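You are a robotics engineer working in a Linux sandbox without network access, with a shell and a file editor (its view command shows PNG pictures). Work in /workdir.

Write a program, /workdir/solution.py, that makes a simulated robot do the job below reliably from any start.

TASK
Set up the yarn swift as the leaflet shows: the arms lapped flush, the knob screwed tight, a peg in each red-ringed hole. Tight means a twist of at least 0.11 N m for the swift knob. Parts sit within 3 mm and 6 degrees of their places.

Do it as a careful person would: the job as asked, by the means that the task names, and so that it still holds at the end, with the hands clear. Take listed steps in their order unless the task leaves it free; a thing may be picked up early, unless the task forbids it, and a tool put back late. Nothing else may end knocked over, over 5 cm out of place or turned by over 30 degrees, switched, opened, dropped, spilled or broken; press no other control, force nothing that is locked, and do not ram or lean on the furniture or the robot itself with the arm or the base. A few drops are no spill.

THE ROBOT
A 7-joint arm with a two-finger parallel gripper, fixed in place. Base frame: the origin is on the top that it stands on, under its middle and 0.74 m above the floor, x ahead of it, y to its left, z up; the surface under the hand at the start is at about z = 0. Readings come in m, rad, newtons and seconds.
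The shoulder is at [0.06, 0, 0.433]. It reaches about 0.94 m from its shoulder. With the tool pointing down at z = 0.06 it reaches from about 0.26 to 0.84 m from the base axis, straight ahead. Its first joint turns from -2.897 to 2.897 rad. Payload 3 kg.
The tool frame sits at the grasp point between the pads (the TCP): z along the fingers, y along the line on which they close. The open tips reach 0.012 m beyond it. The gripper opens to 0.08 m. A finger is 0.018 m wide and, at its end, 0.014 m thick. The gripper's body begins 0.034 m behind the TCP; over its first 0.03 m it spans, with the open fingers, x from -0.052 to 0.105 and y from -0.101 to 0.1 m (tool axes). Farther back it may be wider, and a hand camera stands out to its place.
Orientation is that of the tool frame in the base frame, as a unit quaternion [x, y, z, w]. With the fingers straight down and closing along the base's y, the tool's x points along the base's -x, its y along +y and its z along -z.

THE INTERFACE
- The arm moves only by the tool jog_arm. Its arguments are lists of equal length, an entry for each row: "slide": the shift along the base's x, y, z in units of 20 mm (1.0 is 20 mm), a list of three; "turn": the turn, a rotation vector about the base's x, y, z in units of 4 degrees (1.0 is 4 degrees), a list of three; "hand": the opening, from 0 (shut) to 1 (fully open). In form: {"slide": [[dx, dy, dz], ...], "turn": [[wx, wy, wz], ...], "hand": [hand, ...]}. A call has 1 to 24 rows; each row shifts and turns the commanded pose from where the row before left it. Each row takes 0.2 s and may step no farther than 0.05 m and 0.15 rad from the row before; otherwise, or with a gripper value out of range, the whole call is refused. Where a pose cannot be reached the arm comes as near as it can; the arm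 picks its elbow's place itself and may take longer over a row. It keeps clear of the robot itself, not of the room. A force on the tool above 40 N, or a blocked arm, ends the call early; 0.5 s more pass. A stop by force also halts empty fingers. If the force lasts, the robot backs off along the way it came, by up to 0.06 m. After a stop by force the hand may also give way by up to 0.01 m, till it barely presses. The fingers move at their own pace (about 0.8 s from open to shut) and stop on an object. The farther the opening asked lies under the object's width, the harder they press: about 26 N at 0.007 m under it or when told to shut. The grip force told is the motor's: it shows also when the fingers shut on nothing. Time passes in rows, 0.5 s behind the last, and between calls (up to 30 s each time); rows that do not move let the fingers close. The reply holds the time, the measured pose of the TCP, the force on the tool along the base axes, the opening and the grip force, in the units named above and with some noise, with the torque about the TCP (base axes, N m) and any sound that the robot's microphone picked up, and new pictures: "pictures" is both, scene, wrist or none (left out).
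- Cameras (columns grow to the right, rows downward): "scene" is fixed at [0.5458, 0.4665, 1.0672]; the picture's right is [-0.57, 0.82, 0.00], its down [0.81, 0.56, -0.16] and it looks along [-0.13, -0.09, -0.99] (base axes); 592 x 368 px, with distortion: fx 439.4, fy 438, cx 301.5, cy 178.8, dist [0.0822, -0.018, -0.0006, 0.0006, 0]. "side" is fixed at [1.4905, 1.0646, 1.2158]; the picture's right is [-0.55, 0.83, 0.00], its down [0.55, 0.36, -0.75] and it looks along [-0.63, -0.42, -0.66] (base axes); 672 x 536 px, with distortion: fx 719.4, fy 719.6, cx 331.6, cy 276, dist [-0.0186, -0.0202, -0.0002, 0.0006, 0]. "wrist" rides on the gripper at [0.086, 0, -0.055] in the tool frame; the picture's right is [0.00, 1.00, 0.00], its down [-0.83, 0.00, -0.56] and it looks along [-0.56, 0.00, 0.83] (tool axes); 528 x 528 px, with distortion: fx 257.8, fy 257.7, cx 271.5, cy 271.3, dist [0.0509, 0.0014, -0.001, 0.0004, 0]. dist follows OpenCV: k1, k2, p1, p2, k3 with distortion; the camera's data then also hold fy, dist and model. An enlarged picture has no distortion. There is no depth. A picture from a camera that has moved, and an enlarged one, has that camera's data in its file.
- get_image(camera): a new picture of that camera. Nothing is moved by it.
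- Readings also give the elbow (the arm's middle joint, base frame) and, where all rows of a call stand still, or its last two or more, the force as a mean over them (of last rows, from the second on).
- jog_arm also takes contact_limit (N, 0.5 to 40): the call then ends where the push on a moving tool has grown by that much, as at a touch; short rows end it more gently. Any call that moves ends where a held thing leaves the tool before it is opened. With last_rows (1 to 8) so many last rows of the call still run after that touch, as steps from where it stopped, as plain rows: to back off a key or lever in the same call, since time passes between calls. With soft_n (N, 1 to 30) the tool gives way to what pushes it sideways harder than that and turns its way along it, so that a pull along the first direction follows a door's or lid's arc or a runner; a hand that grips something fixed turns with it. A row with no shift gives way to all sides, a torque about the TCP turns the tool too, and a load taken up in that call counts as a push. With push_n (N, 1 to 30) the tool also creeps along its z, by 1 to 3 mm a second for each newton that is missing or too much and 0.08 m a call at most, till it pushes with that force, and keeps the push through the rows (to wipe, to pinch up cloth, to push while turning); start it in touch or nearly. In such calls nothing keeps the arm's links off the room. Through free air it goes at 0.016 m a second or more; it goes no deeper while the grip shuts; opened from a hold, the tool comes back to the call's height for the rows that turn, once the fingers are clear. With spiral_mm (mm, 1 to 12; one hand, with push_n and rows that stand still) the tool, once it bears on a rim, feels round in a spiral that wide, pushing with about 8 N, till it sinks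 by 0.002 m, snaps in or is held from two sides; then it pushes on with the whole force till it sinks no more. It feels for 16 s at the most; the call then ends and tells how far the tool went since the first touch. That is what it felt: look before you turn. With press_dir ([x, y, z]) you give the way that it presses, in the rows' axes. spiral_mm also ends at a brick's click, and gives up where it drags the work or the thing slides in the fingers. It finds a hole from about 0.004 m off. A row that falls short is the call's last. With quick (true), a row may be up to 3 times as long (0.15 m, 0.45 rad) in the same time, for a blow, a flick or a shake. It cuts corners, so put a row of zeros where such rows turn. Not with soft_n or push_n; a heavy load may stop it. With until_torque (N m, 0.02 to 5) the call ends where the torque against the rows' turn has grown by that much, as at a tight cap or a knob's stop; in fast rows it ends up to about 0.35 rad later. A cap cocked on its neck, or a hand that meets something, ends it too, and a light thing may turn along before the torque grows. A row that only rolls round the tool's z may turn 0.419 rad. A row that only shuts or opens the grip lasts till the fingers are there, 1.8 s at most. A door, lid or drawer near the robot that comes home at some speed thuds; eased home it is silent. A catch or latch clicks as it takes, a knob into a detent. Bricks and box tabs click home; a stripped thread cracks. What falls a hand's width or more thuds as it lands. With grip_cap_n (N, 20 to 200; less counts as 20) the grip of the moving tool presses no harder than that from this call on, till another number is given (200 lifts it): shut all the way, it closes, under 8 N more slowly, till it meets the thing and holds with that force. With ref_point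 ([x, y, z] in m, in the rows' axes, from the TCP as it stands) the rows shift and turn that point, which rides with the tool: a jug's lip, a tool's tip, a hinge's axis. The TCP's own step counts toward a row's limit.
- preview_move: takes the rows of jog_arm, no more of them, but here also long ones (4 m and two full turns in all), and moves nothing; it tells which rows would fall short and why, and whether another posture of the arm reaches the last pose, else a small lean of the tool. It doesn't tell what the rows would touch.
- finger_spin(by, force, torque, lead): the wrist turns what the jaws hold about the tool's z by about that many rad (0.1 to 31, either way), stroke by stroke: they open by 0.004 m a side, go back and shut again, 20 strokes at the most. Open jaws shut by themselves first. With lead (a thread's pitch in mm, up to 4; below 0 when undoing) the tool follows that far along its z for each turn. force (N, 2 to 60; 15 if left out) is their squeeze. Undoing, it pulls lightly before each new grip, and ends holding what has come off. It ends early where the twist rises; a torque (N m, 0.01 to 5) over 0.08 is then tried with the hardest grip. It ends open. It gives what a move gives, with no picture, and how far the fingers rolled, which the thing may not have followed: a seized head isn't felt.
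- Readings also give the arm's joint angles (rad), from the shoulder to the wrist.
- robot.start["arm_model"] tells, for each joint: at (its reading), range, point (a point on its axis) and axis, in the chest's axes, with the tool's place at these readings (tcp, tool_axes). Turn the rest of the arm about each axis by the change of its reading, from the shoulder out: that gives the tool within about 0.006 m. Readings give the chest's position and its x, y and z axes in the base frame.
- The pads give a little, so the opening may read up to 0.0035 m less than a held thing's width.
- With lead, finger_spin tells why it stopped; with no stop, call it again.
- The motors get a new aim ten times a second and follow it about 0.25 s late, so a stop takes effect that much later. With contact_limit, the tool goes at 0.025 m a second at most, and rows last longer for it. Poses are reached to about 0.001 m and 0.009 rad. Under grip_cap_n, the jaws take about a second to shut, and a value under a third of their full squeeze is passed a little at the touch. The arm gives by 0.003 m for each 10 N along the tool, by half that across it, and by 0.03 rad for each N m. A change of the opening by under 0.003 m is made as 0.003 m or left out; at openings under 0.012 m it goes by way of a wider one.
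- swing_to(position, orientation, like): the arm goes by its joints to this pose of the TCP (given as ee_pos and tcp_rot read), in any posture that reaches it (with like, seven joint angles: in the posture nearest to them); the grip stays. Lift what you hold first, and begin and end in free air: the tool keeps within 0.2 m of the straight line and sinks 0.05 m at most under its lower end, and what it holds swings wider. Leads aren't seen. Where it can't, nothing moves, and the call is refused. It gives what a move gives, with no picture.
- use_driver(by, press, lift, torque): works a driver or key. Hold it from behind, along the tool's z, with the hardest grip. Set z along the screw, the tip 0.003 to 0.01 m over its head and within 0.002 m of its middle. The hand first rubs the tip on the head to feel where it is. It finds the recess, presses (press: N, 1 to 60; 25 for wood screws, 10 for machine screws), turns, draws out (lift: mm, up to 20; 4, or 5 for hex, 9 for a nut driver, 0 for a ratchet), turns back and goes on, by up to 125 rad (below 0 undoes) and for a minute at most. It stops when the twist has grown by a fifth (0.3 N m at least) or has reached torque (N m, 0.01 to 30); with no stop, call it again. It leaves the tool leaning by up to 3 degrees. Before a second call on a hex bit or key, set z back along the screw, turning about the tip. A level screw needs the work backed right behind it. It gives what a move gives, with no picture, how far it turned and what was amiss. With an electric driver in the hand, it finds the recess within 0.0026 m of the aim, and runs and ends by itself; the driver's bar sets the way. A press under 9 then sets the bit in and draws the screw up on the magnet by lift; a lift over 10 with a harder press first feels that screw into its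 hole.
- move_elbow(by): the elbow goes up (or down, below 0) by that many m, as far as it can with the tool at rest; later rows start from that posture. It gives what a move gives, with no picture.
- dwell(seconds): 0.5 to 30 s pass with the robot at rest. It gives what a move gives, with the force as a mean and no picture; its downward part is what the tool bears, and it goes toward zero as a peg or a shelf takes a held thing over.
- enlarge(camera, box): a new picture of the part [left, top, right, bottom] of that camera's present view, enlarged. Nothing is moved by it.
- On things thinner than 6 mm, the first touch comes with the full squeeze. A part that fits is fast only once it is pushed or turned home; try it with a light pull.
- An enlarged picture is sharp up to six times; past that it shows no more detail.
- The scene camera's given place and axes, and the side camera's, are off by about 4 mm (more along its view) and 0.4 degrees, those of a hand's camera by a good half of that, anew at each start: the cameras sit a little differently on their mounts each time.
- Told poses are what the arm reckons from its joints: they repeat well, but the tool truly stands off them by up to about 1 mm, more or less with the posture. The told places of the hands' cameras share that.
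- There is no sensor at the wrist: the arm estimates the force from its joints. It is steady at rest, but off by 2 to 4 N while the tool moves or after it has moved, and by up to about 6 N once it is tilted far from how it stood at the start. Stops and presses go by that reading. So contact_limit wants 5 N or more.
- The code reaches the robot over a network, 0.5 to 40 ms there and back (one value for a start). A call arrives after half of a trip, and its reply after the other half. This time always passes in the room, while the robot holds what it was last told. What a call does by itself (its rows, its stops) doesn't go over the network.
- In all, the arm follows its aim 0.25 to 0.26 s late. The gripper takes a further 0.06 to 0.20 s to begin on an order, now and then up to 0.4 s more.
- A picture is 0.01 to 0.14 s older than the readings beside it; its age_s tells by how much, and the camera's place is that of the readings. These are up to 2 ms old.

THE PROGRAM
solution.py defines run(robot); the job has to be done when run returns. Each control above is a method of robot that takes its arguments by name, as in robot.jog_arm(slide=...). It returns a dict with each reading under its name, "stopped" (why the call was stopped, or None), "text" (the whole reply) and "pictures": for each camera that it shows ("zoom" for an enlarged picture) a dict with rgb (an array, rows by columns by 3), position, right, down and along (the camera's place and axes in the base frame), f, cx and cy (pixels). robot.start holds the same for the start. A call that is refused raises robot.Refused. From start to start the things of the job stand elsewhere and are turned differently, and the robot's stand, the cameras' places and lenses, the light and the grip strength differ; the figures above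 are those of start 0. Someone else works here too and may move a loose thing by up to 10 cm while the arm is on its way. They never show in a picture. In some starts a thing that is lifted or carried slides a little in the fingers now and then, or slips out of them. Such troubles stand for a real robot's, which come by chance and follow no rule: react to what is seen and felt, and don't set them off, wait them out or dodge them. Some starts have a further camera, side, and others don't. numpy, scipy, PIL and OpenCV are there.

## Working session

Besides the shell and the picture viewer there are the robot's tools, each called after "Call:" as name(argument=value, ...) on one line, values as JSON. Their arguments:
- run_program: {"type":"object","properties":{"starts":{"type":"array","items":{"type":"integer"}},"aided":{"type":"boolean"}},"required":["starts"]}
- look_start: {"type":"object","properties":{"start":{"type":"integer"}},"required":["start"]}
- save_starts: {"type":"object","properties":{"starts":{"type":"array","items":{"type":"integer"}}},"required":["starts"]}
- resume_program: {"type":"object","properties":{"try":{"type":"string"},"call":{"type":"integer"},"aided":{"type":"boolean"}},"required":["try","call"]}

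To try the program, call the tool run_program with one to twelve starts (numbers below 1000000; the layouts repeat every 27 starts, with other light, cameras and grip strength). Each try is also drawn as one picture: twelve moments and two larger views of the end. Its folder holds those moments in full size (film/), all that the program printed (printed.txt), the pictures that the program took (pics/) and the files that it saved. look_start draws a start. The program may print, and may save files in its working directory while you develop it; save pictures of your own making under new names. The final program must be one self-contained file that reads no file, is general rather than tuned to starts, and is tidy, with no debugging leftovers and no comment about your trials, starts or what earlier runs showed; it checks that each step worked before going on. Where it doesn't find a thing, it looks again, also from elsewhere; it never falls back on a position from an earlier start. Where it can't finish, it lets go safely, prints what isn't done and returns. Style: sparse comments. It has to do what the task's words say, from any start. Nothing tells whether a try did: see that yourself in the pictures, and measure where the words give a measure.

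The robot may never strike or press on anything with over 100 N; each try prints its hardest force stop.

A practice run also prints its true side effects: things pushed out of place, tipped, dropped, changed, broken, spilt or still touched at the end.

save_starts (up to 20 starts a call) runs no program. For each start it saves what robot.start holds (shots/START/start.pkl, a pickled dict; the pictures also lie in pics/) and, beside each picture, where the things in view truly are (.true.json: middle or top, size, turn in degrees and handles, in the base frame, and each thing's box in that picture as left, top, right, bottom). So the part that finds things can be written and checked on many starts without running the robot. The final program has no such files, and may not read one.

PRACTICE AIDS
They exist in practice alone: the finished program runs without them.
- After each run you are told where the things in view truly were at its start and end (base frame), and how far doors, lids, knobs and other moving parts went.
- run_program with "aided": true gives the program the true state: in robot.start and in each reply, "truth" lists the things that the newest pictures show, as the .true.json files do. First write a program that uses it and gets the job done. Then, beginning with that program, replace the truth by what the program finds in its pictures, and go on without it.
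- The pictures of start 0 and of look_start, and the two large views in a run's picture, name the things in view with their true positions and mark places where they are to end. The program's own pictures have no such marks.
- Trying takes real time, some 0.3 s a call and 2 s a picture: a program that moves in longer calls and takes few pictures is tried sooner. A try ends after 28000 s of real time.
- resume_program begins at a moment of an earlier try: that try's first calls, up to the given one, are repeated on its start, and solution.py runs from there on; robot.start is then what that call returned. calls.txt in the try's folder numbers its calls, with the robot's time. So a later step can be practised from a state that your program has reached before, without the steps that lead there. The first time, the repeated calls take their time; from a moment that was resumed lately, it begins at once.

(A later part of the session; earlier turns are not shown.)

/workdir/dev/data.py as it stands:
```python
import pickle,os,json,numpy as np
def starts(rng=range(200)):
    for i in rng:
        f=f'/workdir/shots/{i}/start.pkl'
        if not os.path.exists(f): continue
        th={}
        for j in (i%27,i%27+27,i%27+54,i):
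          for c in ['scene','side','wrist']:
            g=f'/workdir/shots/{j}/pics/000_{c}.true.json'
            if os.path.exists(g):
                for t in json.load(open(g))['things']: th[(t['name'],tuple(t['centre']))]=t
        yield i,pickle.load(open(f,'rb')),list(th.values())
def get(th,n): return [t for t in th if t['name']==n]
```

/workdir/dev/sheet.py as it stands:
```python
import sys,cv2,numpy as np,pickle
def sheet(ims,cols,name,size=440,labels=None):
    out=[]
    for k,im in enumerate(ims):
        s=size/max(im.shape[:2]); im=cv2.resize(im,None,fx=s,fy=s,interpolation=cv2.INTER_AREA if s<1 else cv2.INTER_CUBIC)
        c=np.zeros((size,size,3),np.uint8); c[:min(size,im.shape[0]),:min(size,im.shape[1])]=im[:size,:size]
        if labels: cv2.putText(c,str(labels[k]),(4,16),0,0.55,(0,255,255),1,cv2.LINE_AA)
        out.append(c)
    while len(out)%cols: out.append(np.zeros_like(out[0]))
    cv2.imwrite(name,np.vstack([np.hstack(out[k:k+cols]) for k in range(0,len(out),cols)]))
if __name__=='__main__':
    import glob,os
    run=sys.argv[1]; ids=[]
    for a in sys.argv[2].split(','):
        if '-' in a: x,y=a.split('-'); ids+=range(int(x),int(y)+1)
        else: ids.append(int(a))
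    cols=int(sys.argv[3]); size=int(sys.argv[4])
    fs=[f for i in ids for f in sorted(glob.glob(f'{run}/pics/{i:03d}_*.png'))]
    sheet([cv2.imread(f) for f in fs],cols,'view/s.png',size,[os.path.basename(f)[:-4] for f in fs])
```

View /workdir/view/s.png

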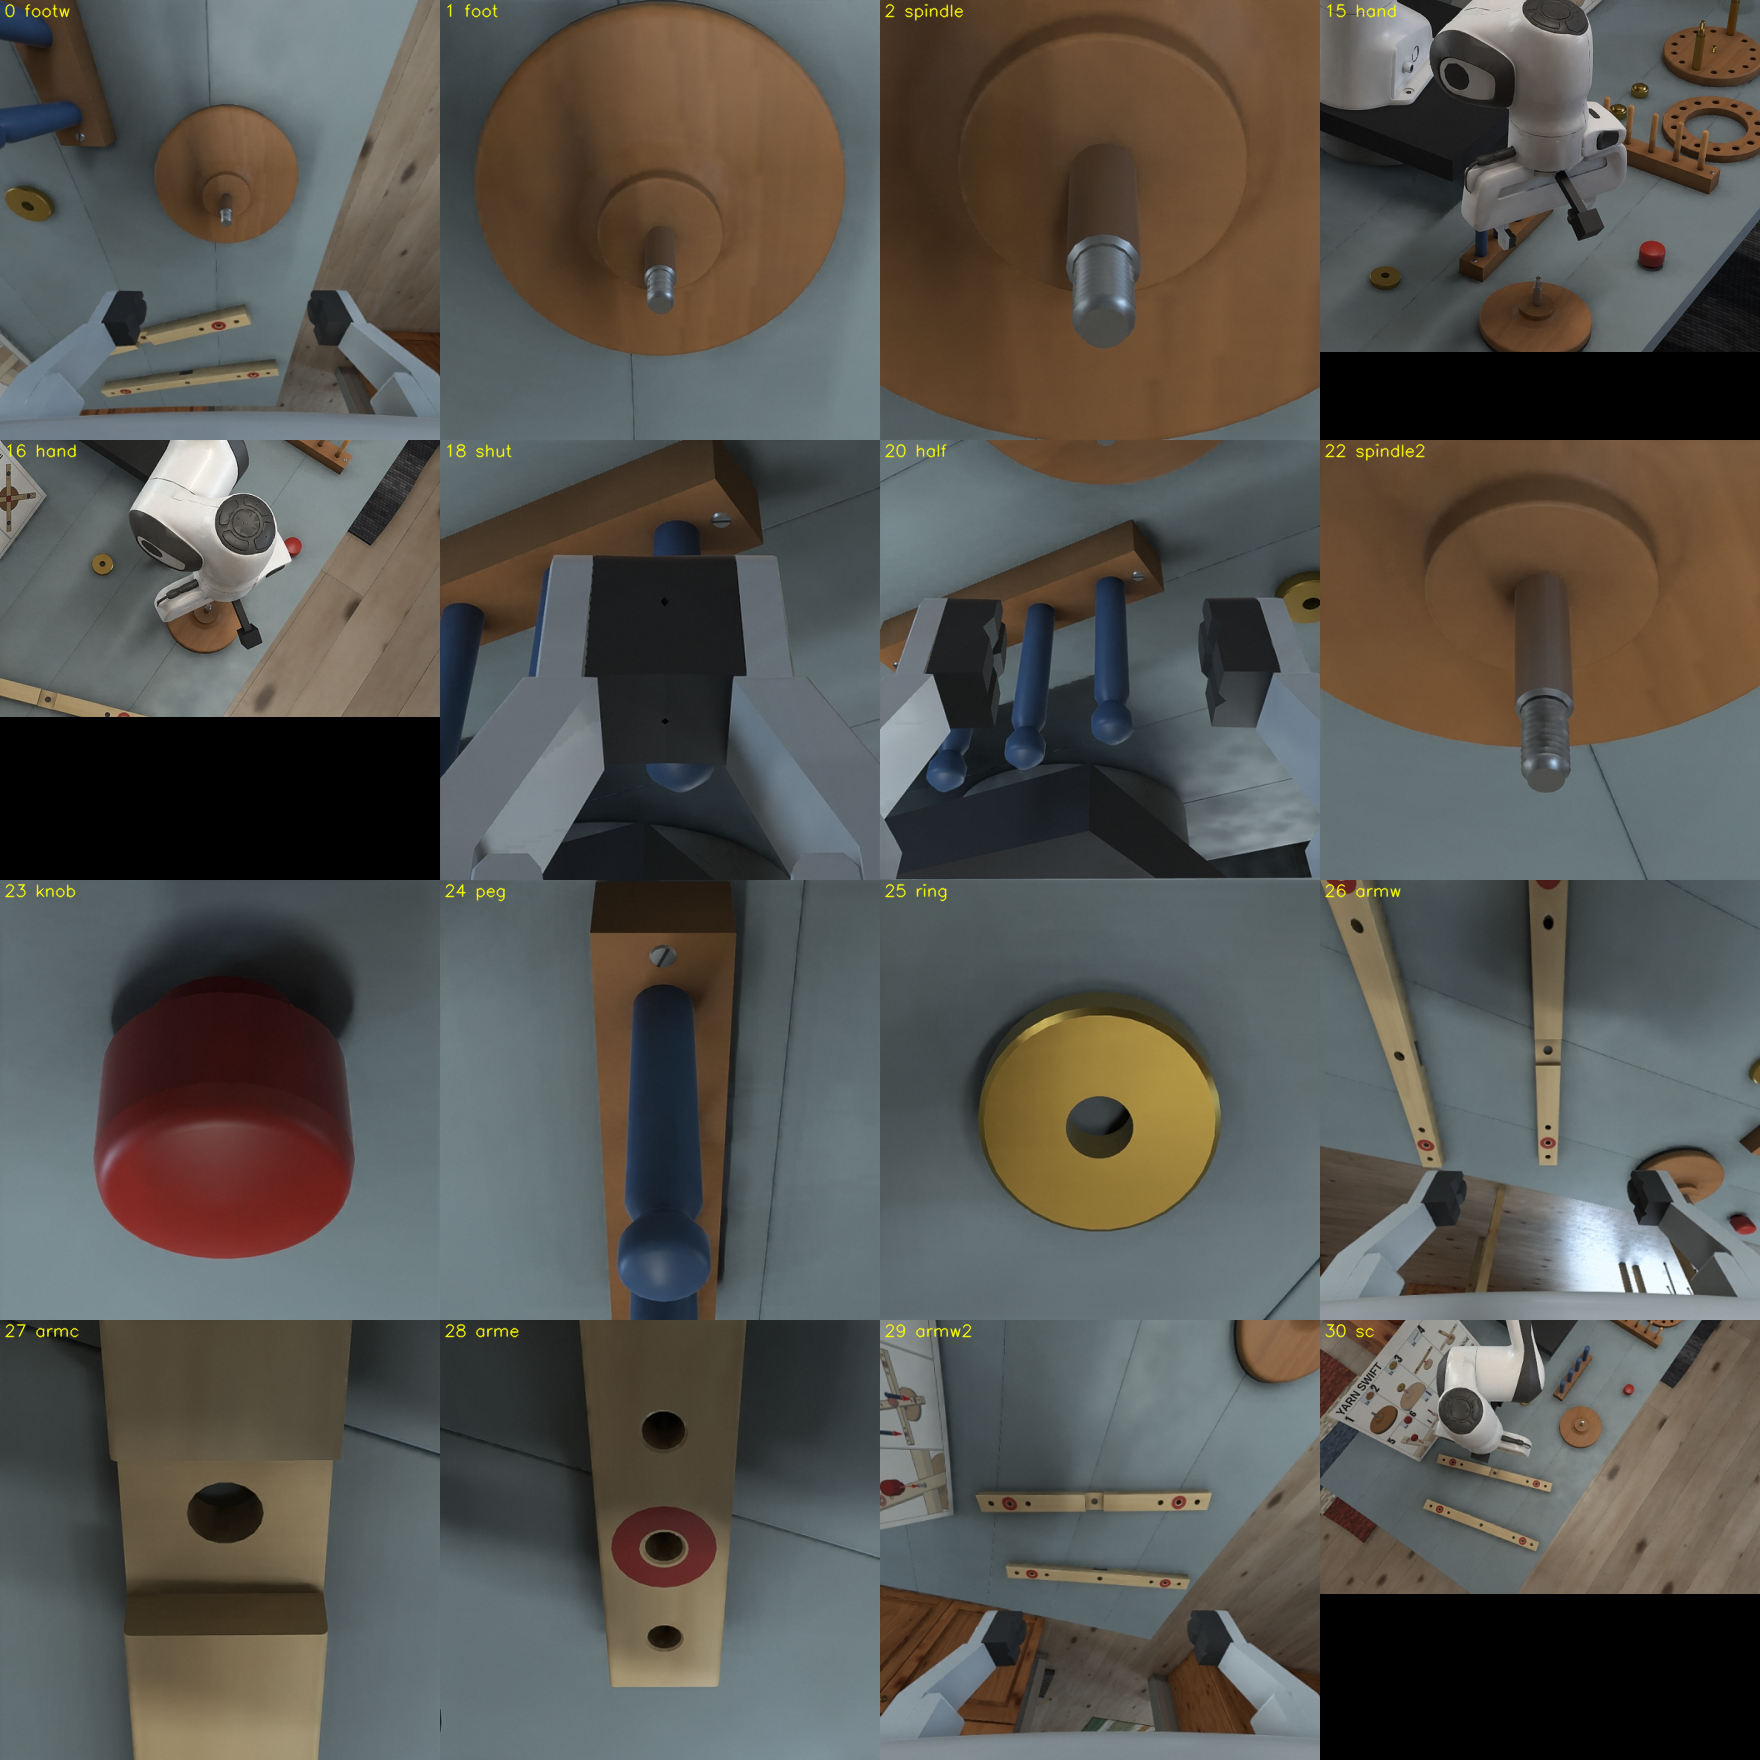

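```bash
cd /workdir; python3 - <<'E'
import sys,pickle,cv2,glob; sys.path.insert(0,'dev')
from sheet import sheet
it=[]
for r,ids in [('005_start0',[0,5,7,9]),('006_start0',[3,4,5,7,11,13,15,16]),('007_start0',[3,4,8])]:
    log=pickle.load(open(f'runs/{r}/log.pkl','rb'))
    it+=[(f'{r[:3]} {k} {log[k][0]}',log[k][1]['rgb'][:,:,::-1]) for k in ids]
print(sorted(glob.glob('runs/009_start0/pics/*.png')))
for f in sorted(glob.glob('runs/009_start0/pics/*.png')):
    if 'zoom' in f or 'wrist' in f: it.append((f[-14:],cv2.imread(f)))
print(len(it))
sheet([i for _,i in it[:25]],5,'view/s.png',380,[t for t,_ in it])
E
```

```text
['runs/009_start0/pics/117_scene.png', 'runs/009_start0/pics/127_zoom.png', 'runs/009_start0/pics/131_zoom.png', 'runs/009_start0/pics/133_zoom.png', 'runs/009_start0/pics/134_zoom.png', 'runs/009_start0/pics/135_wrist.png', 'runs/009_start0/pics/141_zoom.png', 'runs/009_start0/pics/144_zoom.png', 'runs/009_start0/pics/145_side.png', 'runs/009_start0/pics/147_side.png', 'runs/009_start0/pics/149_side.png', 'runs/009_start0/pics/151_side.png', 'runs/009_start0/pics/153_side.png', 'runs/009_start0/pics/154_zoom.png', 'runs/009_start0/pics/157_zoom.png']
24
```

View /workdir/view/s.png

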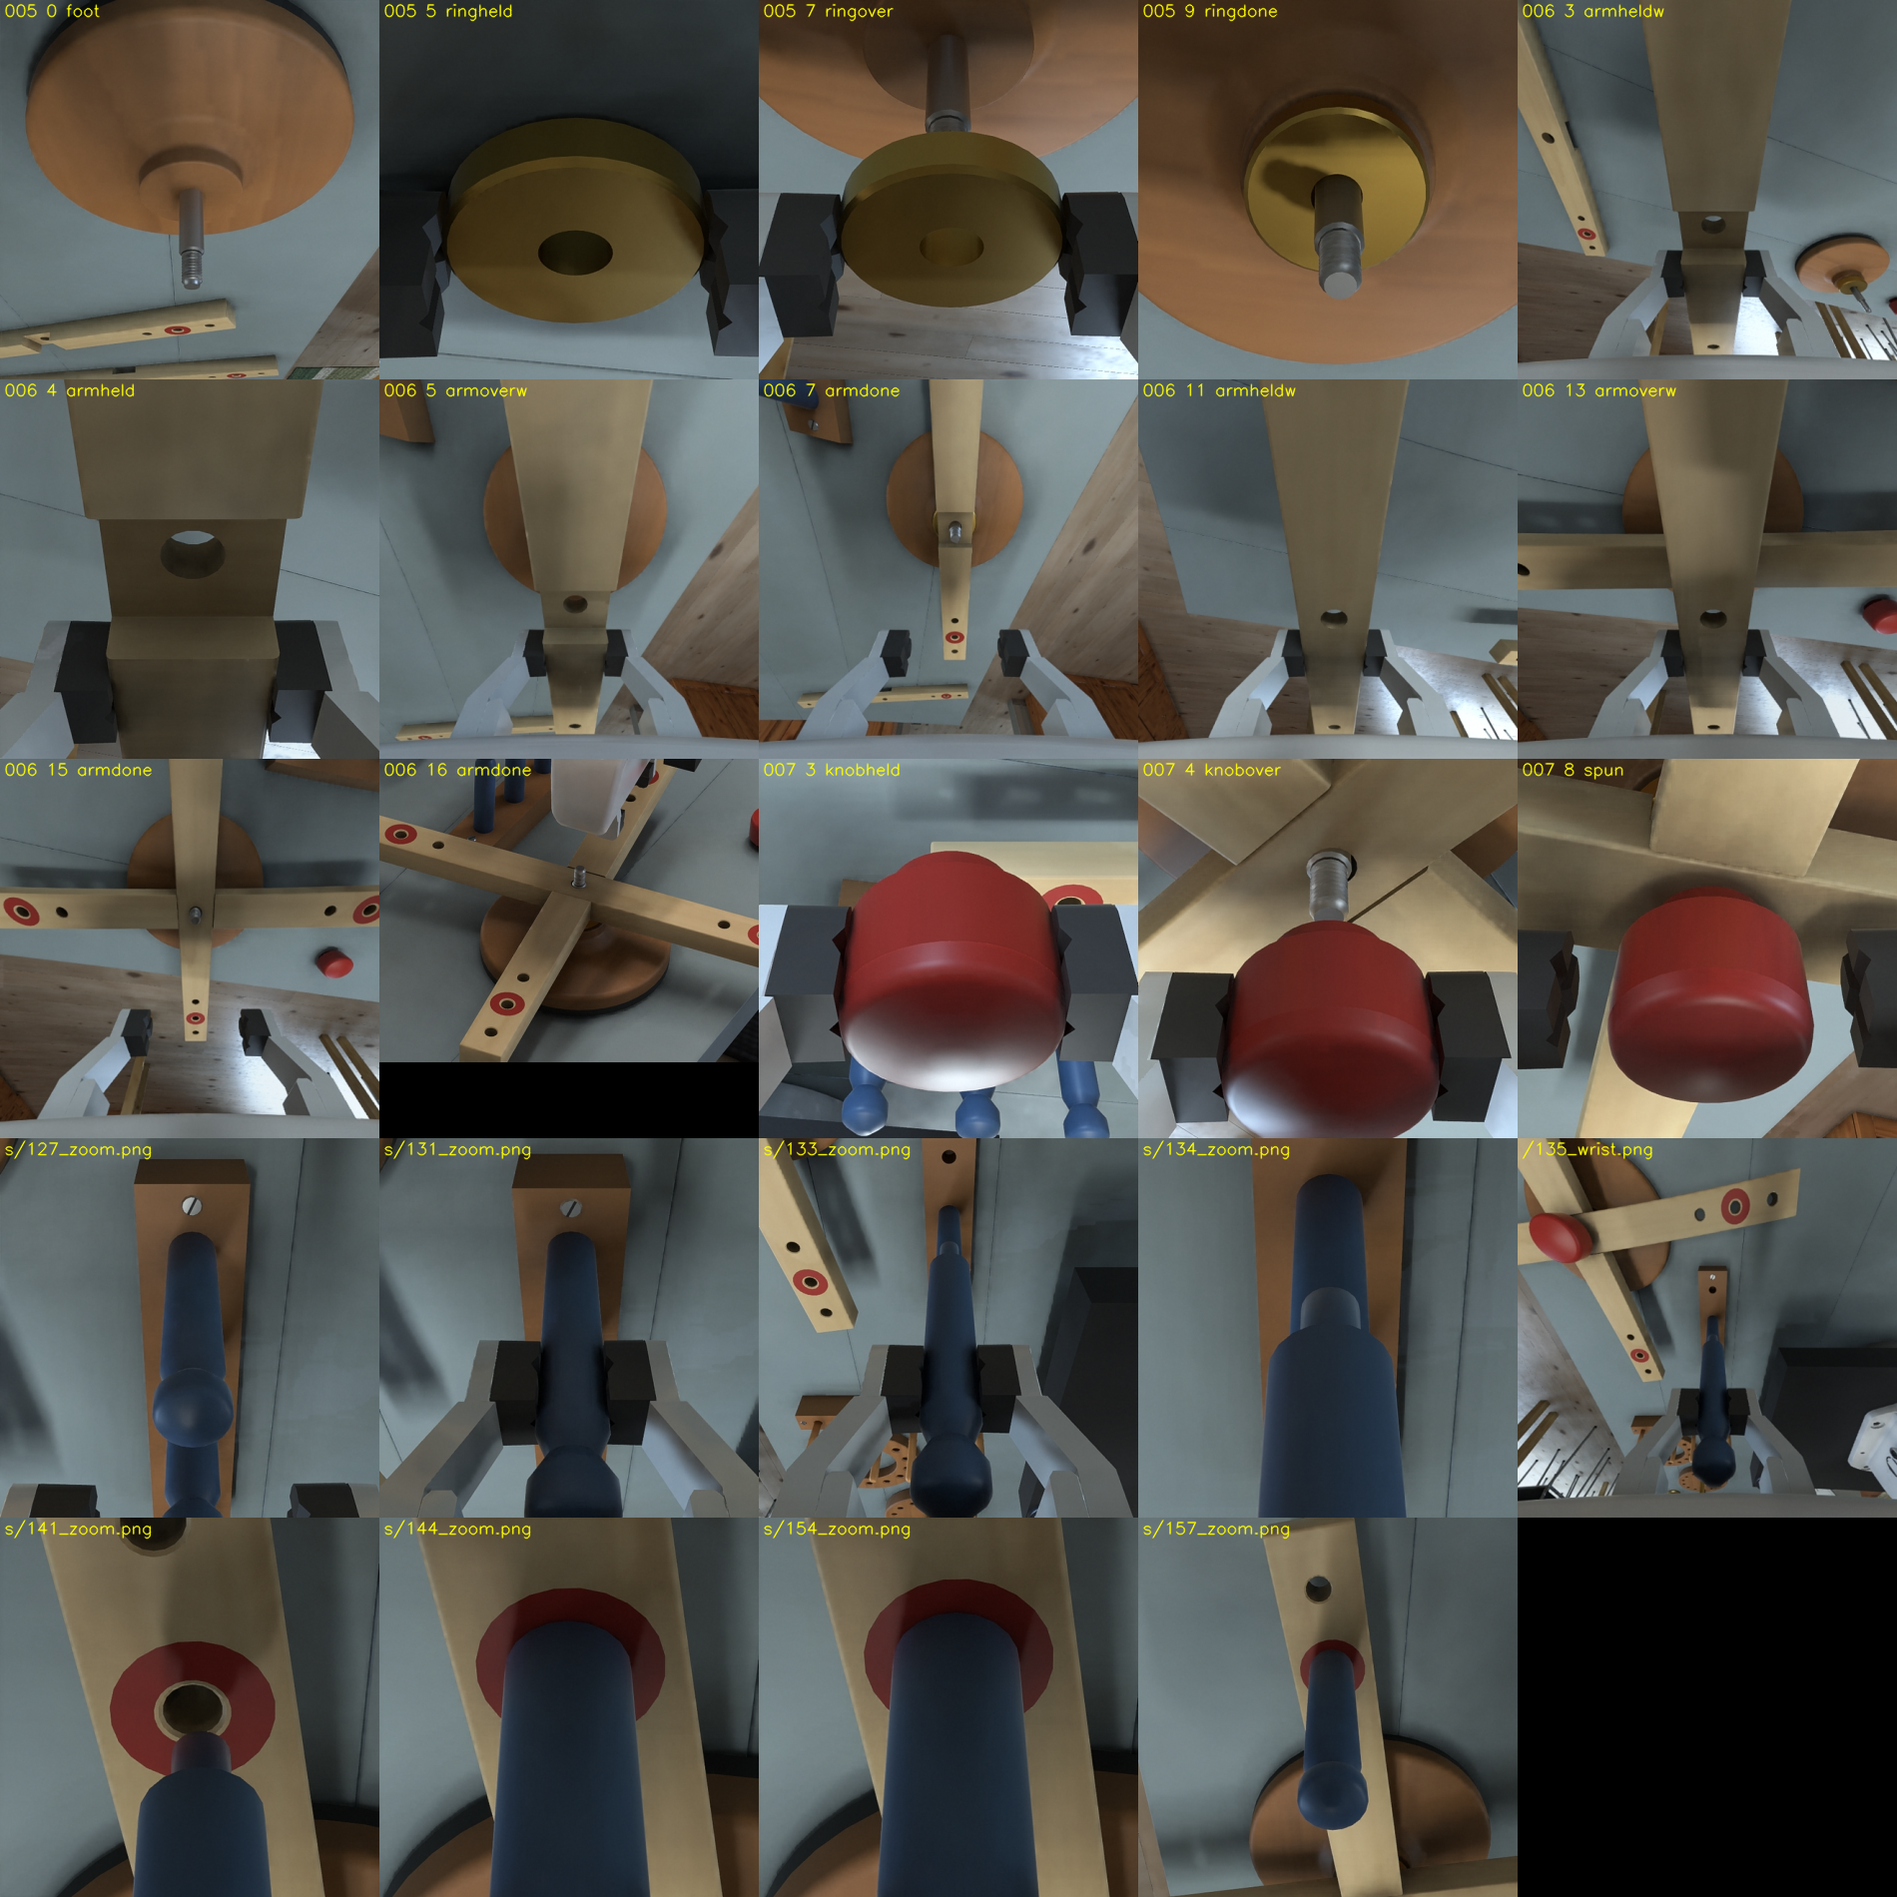

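```bash
cd /workdir; cat dev/c1.py; python3 - <<'E'
import sys; sys.path.insert(0,'dev')
from data import *
for i,s,th in starts(range(40)):
    w=s['pictures']['wrist']; sc=s['pictures']['scene']
    print(i,s['chest position'],s['arm_model']['point'][0],w['rgb'].shape,round(w['f']),np.round(w['dist'][:2],3),sc['rgb'].shape,round(sc['f']),np.round(sc['position'],2),np.round(sc['dist'][:2],3),[ (t['size'],t['yaw']) for t in get(th,'leaflet')][:1])
E
```

```text
from vis0 import *
from data import *
S={}
def samp(v,P):
    u=v.px(np.array(P).reshape(-1,3)); H,W=v.rgb.shape[:2]; ok=(u>2).all(1)&(u<[W-3,H-3]).all(1)&(((np.array(P).reshape(-1,3)-v.p)@v.R)[:,2]>0)
    if not ok.any(): return None
    u=np.rint(u[ok]).astype(int); return np.median(v.rgb[u[:,1],u[:,0]],0)
def ch(c): l=np.log(c+6.); return np.array([l[0]-l[1],l[2]-l[1],l.mean()])
for i,s,th in starts():
    if not get(th,'swift foot'): print('no truth',i); continue
    for cam,d in s['pictures'].items():
        v=View(d); F=np.array(get(th,'swift foot')[0]['centre'])
        tb=samp(v,np.vstack([circ(F,0.1,0),circ(F,0.13,0)]))
        if tb is None: continue
        t=ch(tb)
        if t[0]>0: continue
        S.setdefault('tableabs',[]).append(t)
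        def add(n,P):
            c=samp(v,P)
            if c is not None: S.setdefault(n,[]).append(ch(c)-t)
        add('foot',circ(F,0.05,0.024))
        for o in get(th,'thrust ring'): add('ring',circ(o['centre'],0.012,0.009))
        for o in get(th,'swift knob'): add('knob',circ(o['centre'],0.005,0.022))
        for o in get(th,'yarn peg')[:1]: add('peg',[np.array(o['centre'])+[0,0,z] for z in (0,0.01,0.02,0.03,0.04)])
        for o in get(th,'swift arm'):
            u=np.array([np.cos(np.radians(o['yaw'])),np.sin(np.radians(o['yaw'])),0]); c=np.array(o['centre'])+[0,0,0.009]
            add('arm',[c+u*k for k in (-.08,-.06,-.04,.04,.06,.08)])
            if cam=='scene': add('red',circ(c+u*0.14,0.009,0.018))
        for o in get(th,'leaflet'): add('leaf',circ(o['centre'],0.02,0.133))
for k,a in S.items():
    a=np.array(a); print(k,len(a)); print(np.percentile(a,[0,5,25,50,75,95,100],axis=0).T.round(2))
0 [0.0001, 0.0001, 0.4331] [0.06, 0.0, 0.0] (528, 528, 3) 258 [0.051 0.001] (368, 592, 3) 439 [0.55 0.47 1.07] [ 0.082 -0.018] [([0.42, 0.193, 0.265], -179.0)]
1 [-0.0001, -0.0, 0.4329] [0.06, 0.0, 0.0] (528, 528, 3) 258 [0.051 0.001] (368, 592, 3) 404 [0.81 0.05 1.03] [ 0.082 -0.018] [([0.42, 0.193, 0.265], 46.0)]
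2 [0.0, 0.0002, 0.433] [0.06, 0.0, 0.0] (528, 528, 3) 258 [0.051 0.001] (368, 592, 3) 320 [ 0.58 -0.28  1.14] [ 0.082 -0.018] [([0.42, 0.193, 0.265], 137.0)]
3 [0.0001, 0.0002, 0.4332] [0.06, 0.0, 0.0] (528, 528, 3) 258 [0.051 0.001] (368, 592, 3) 389 [ 0.84 -0.04  1.03] [ 0.082 -0.018] [([0.42, 0.193, 0.265], 56.0)]
4 [0.0, 0.0, 0.433] [0.06, 0.0, 0.0] (528, 528, 3) 258 [0.051 0.001] (368, 592, 3) 438 [0.62 0.65 1.06] [ 0.082 -0.018] [([0.42, 0.193, 0.265], -180.0)]
5 [-0.0001, -0.0, 0.4331] [0.06, 0.0, 0.0] (528, 528, 3) 258 [0.051 0.001] (368, 592, 3) 490 [0.35 0.76 1.1 ] [ 0.082 -0.018] []
6 [-0.0001, -0.0001, 0.4331] [0.06, 0.0, 0.0] (528, 528, 3) 258 [0.051 0.001] (368, 592, 3) 481 [0.88 0.15 1.09] [ 0.082 -0.018] [([0.42, 0.193, 0.265], 133.0)]
8 [-0.0001, -0.0001, 0.433] [0.06, 0.0, 0.0] (528, 528, 3) 258 [0.051 0.001] (368, 592, 3) 412 [ 0.54 -0.49  1.11] [ 0.082 -0.018] [([0.42, 0.193, 0.265], 94.0)]
9 [0.0, -0.0002, 0.4331] [0.06, 0.0, 0.0] (528, 528, 3) 258 [0.051 0.001] (368, 592, 3) 358 [0.49 0.02 1.12] [ 0.082 -0.018] []
10 [-0.0, -0.0001, 0.4331] [0.06, 0.0, 0.0] (528, 528, 3) 258 [0.051 0.001] (368, 592, 3) 496 [0.65 0.47 1.08] [ 0.082 -0.018] []
11 [0.0001, -0.0001, 0.433] [0.06, 0.0, 0.0] (528, 528, 3) 258 [0.051 0.001] (368, 592, 3) 369 [0.47 0.15 1.12] [ 0.082 -0.018] [([0.42, 0.193, 0.265], 54.0)]
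12 [-0.0, 0.0, 0.4329] [0.06, 0.0, 0.0] (528, 528, 3) 258 [0.051 0.001] (368, 592, 3) 499 [ 0.92 -0.14  1.36] [ 0.082 -0.018] [([0.42, 0.193, 0.265], 56.0)]
13 [0.0, 0.0001, 0.4329] [0.06, 0.0, 0.0] (528, 528, 3) 258 [0.051 0.001] (368, 592, 3) 489 [ 0.67 -0.39  1.1 ] [ 0.082 -0.018] [([0.42, 0.193, 0.265], 90.0)]
14 [-0.0002, 0.0002, 0.4331] [0.06, 0.0, 0.0] (528, 528, 3) 258 [0.051 0.001] (368, 592, 3) 421 [0.59 0.59 1.01] [ 0.082 -0.018] [([0.42, 0.193, 0.265], 89.0)]
15 [-0.0001, 0.0001, 0.4332] [0.06, 0.0, 0.0] (528, 528, 3) 258 [0.051 0.001] (368, 592, 3) 499 [0.47 0.49 1.14] [ 0.082 -0.018] []
16 [0.0001, -0.0001, 0.433] [0.06, 0.0, 0.0] (528, 528, 3) 258 [0.051 0.001] (368, 592, 3) 384 [ 0.5  -0.26  1.1 ] [ 0.082 -0.018] [([0.42, 0.193, 0.265], 140.0)]
17 [0.0001, 0.0002, 0.4328] [0.06, 0.0, 0.0] (528, 528, 3) 258 [0.051 0.001] (368, 592, 3) 424 [0.65 0.07 1.11] [ 0.082 -0.018] []
18 [-0.0, -0.0001, 0.433] [0.06, 0.0, 0.0] (528, 528, 3) 258 [0.051 0.001] (368, 592, 3) 392 [0.73 0.6  1.06] [ 0.082 -0.018] [([0.42, 0.193, 0.265], 171.0)]
19 [-0.0001, -0.0001, 0.4329] [0.06, 0.0, 0.0] (528, 528, 3) 258 [0.051 0.001] (368, 592, 3) 496 [0.84 0.14 1.05] [ 0.082 -0.018] []
20 [-0.0, -0.0001, 0.433] [0.06, 0.0, 0.0] (528, 528, 3) 258 [0.051 0.001] (368, 592, 3) 444 [0.53 0.35 1.16] [ 0.082 -0.018] []
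21 [-0.0001, 0.0002, 0.4332] [0.06, 0.0, 0.0] (528, 528, 3) 258 [0.051 0.001] (368, 592, 3) 346 [ 0.52 -0.39  1.07] [ 0.082 -0.018] []
22 [0.0001, 0.0001, 0.4331] [0.06, 0.0, 0.0] (528, 528, 3) 258 [0.051 0.001] (368, 592, 3) 499 [0.4 0.4 1.1] [ 0.082 -0.018] [([0.42, 0.193, 0.265], -180.0)]
23 [-0.0002, -0.0002, 0.433] [0.06, 0.0, 0.0] (528, 528, 3) 258 [0.051 0.001] (368, 592, 3) 393 [0.52 0.56 1.05] [ 0.082 -0.018] []
24 [0.0, -0.0001, 0.433] [0.06, 0.0, 0.0] (528, 528, 3) 258 [0.051 0.001] (368, 592, 3) 499 [ 0.41 -0.55  1.06] [ 0.082 -0.018] [([0.42, 0.193, 0.265], 0.0)]
25 [-0.0001, -0.0001, 0.4329] [0.06, 0.0, 0.0] (528, 528, 3) 258 [0.051 0.001] (368, 592, 3) 457 [ 0.69 -0.05  1.1 ] [ 0.082 -0.018] []
26 [0.0001, 0.0, 0.4329] [0.06, 0.0, 0.0] (528, 528, 3) 258 [0.051 0.001] (368, 592, 3) 426 [0.6  0.48 1.05] [ 0.082 -0.018] [([0.42, 0.193, 0.265], 105.0)]
27 [-0.0, -0.0, 0.4331] [0.06, 0.0, 0.0] (528, 528, 3) 258 [0.051 0.001] (368, 592, 3) 366 [0.23 0.54 1.05] [ 0.082 -0.018] [([0.42, 0.193, 0.265], -179.0)]
28 [0.0, 0.0, 0.433] [0.06, 0.0, 0.0] (528, 528, 3) 258 [0.051 0.001] (368, 592, 3) 439 [0.42 0.19 1.06] [ 0.082 -0.018] [([0.42, 0.193, 0.265], 46.0)]
29 [0.0001, 0.0001, 0.4331] [0.06, 0.0, 0.0] (528, 528, 3) 258 [0.051 0.001] (368, 592, 3) 429 [0.78 0.04 1.14] [ 0.082 -0.018] [([0.42, 0.193, 0.265], 137.0)]
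30 [-0.0001, -0.0001, 0.433] [0.06, 0.0, 0.0] (528, 528, 3) 258 [0.051 0.001] (368, 592, 3) 399 [ 0.58 -0.28  1.04] [ 0.082 -0.018] [([0.42, 0.193, 0.265], 56.0)]
31 [0.0001, -0.0001, 0.433] [0.06, 0.0, 0.0] (528, 528, 3) 258 [0.051 0.001] (368, 592, 3) 470 [0.29 0.66 1.05] [ 0.082 -0.018] [([0.42, 0.193, 0.265], -180.0)]
32 [0.0001, -0.0001, 0.4332] [0.06, 0.0, 0.0] (528, 528, 3) 258 [0.051 0.001] (368, 592, 3) 499 [0.66 0.79 1.44] [ 0.082 -0.018] []
33 [0.0001, 0.0, 0.4331] [0.06, 0.0, 0.0] (528, 528, 3) 258 [0.051 0.001] (368, 592, 3) 484 [ 0.99 -0.02  1.08] [ 0.082 -0.018] [([0.42, 0.193, 0.265], 133.0)]
34 [0.0, -0.0001, 0.4331] [0.06, 0.0, 0.0] (528, 528, 3) 258 [0.051 0.001] (368, 592, 3) 418 [0.46 0.57 1.15] [ 0.082 -0.018] []
35 [-0.0, 0.0, 0.4332] [0.06, 0.0, 0.0] (528, 528, 3) 258 [0.051 0.001] (368, 592, 3) 446 [ 0.48 -0.33  1.14] [ 0.082 -0.018] [([0.42, 0.193, 0.265], 94.0)]
36 [0.0, -0.0001, 0.4329] [0.06, 0.0, 0.0] (528, 528, 3) 258 [0.051 0.001] (368, 592, 3) 457 [ 0.79 -0.01  1.06] [ 0.082 -0.018] []
37 [0.0001, 0.0001, 0.4333] [0.06, 0.0, 0.0] (528, 528, 3) 258 [0.051 0.001] (368, 592, 3) 499 [0.74 0.31 1.1 ] [ 0.082 -0.018] []
38 [-0.0001, -0.0, 0.433] [0.06, 0.0, 0.0] (528, 528, 3) 258 [0.051 0.001] (368, 592, 3) 433 [ 0.6  -0.37  1.08] [ 0.082 -0.018] [([0.42, 0.193, 0.265], 54.0)]
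39 [-0.0001, 0.0001, 0.433] [0.06, 0.0, 0.0] (528, 528, 3) 258 [0.051 0.001] (368, 592, 3) 471 [ 0.86 -0.24  1.05] [ 0.082 -0.018] [([0.42, 0.193, 0.265], 56.0)]
```

```bash
cd /workdir; cat > dev/c3.py <<'E'
from vis0 import *
from data import *
from sheet import sheet
import sys
def chroma(rgb):
    l=np.log(cv2.GaussianBlur(rgb.astype(np.float32),(0,0),0.7)+6)
    return np.dstack([l[...,0]-l[...,1],l[...,1]-l[...,2],l.mean(2)])
def table(c):
    k=cv2.blur(c,(9,9)); flat=cv2.blur(abs(c-k).sum(2),(9,9))<0.07
    k=k[flat&(k[...,2]>3.9)]
    h,ea,eb=np.histogram2d(k[:,0],k[:,1],np.arange(-.6,.6,.02))
    h=cv2.GaussianBlur(h,(0,0),1.5)
    i,j=np.unravel_index(np.argmax(h*np.exp(-8*np.add.outer(ea[:-1],eb[:-1]))),h.shape)
    m=np.hypot(k[:,0]-ea[i]-.01,k[:,1]-eb[j]-.01)<0.06
    return np.median(k[m],0),m.sum()/flat.size
ims=[];L=[]
cam=sys.argv[1]
for i,s,th in starts(range(int(sys.argv[2]),int(sys.argv[3]))):
    rgb=s['pictures'][cam]['rgb']; c=chroma(rgb); t,fr=table(c); print(i,t.round(2),round(fr,2))
    c=c-t
    im=np.dstack([-c[...,1]*2-c[...,0]*0.5,0*c[...,0]+c[...,1]*0.8-c[...,0]*.8,c[...,0]*2+c[...,1]*.5])*300+128
    ims.append(np.clip(im,0,255).astype(np.uint8)); L.append(i)
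H,W=ims[0].shape[:2]
while len(ims)%4: ims.append(ims[0]*0)
out=np.vstack([np.hstack(ims[k:k+4]) for k in range(0,len(ims),4)])
cv2.imwrite('/workdir/view/s.png',cv2.resize(out,None,fx=.75,fy=.75,interpolation=cv2.INTER_AREA))
E
cd dev; python3 c3.py scene 0 17
```

```text
0 [-0.08  0.01  4.67] 0.28
1 [-0.12 -0.02  4.58] 0.32
2 [-0.08  0.03  4.71] 0.18
3 [-0.11 -0.04  4.61] 0.3
4 [-0.03  0.03  4.63] 0.23
5 [-0.13 -0.07  4.72] 0.26
6 [-0.05  0.02  4.7 ] 0.33
8 [-0.09  0.03  4.68] 0.23
9 [-0.1  -0.02  4.55] 0.16
10 [-0.1   0.04  4.69] 0.4
11 [-0.05 -0.01  4.72] 0.24
12 [-0.08 -0.01  4.83] 0.33
13 [-0.06  0.    4.64] 0.39
14 [-0.04  0.01  4.97] 0.32
15 [-0.09 -0.    4.88] 0.31
16 [-0.11  0.    4.6 ] 0.21
```

View /workdir/view/s.png

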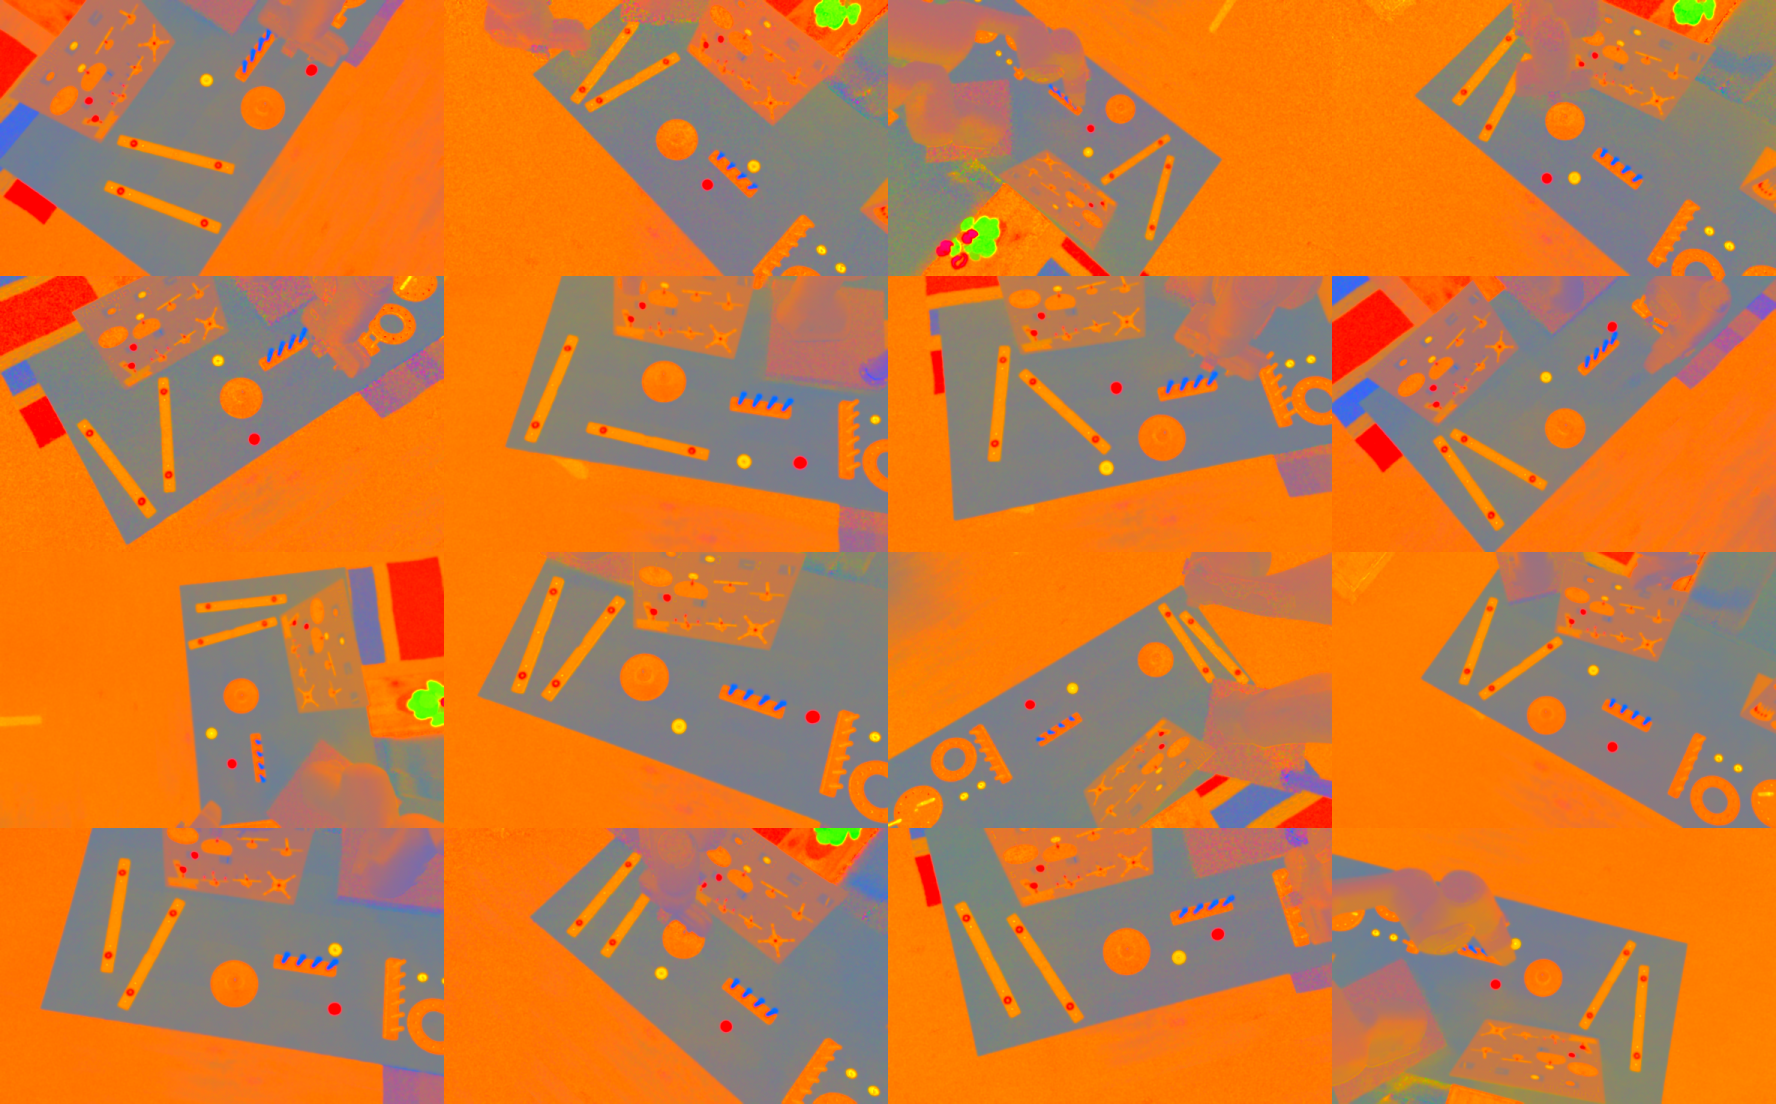

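```bash
cd /workdir/dev; python3 c3.py wrist 12 24
```

```text
12 [-0.05  0.    4.85] 0.34
13 [-0.01  0.04  4.72] 0.36
14 [-0.04 -0.04  4.75] 0.53
15 [-0.06  0.01  4.82] 0.31
16 [-0.08 -0.02  4.66] 0.36
17 [-0.1  -0.05  4.96] 0.32
18 [-0.07  0.    4.67] 0.5
19 [-0.13 -0.08  4.79] 0.4
20 [-0.07 -0.02  4.53] 0.37
21 [-0.06  0.01  4.62] 0.34
22 [-0.03 -0.03  4.89] 0.47
23 [-0.09 -0.01  4.79] 0.36
```

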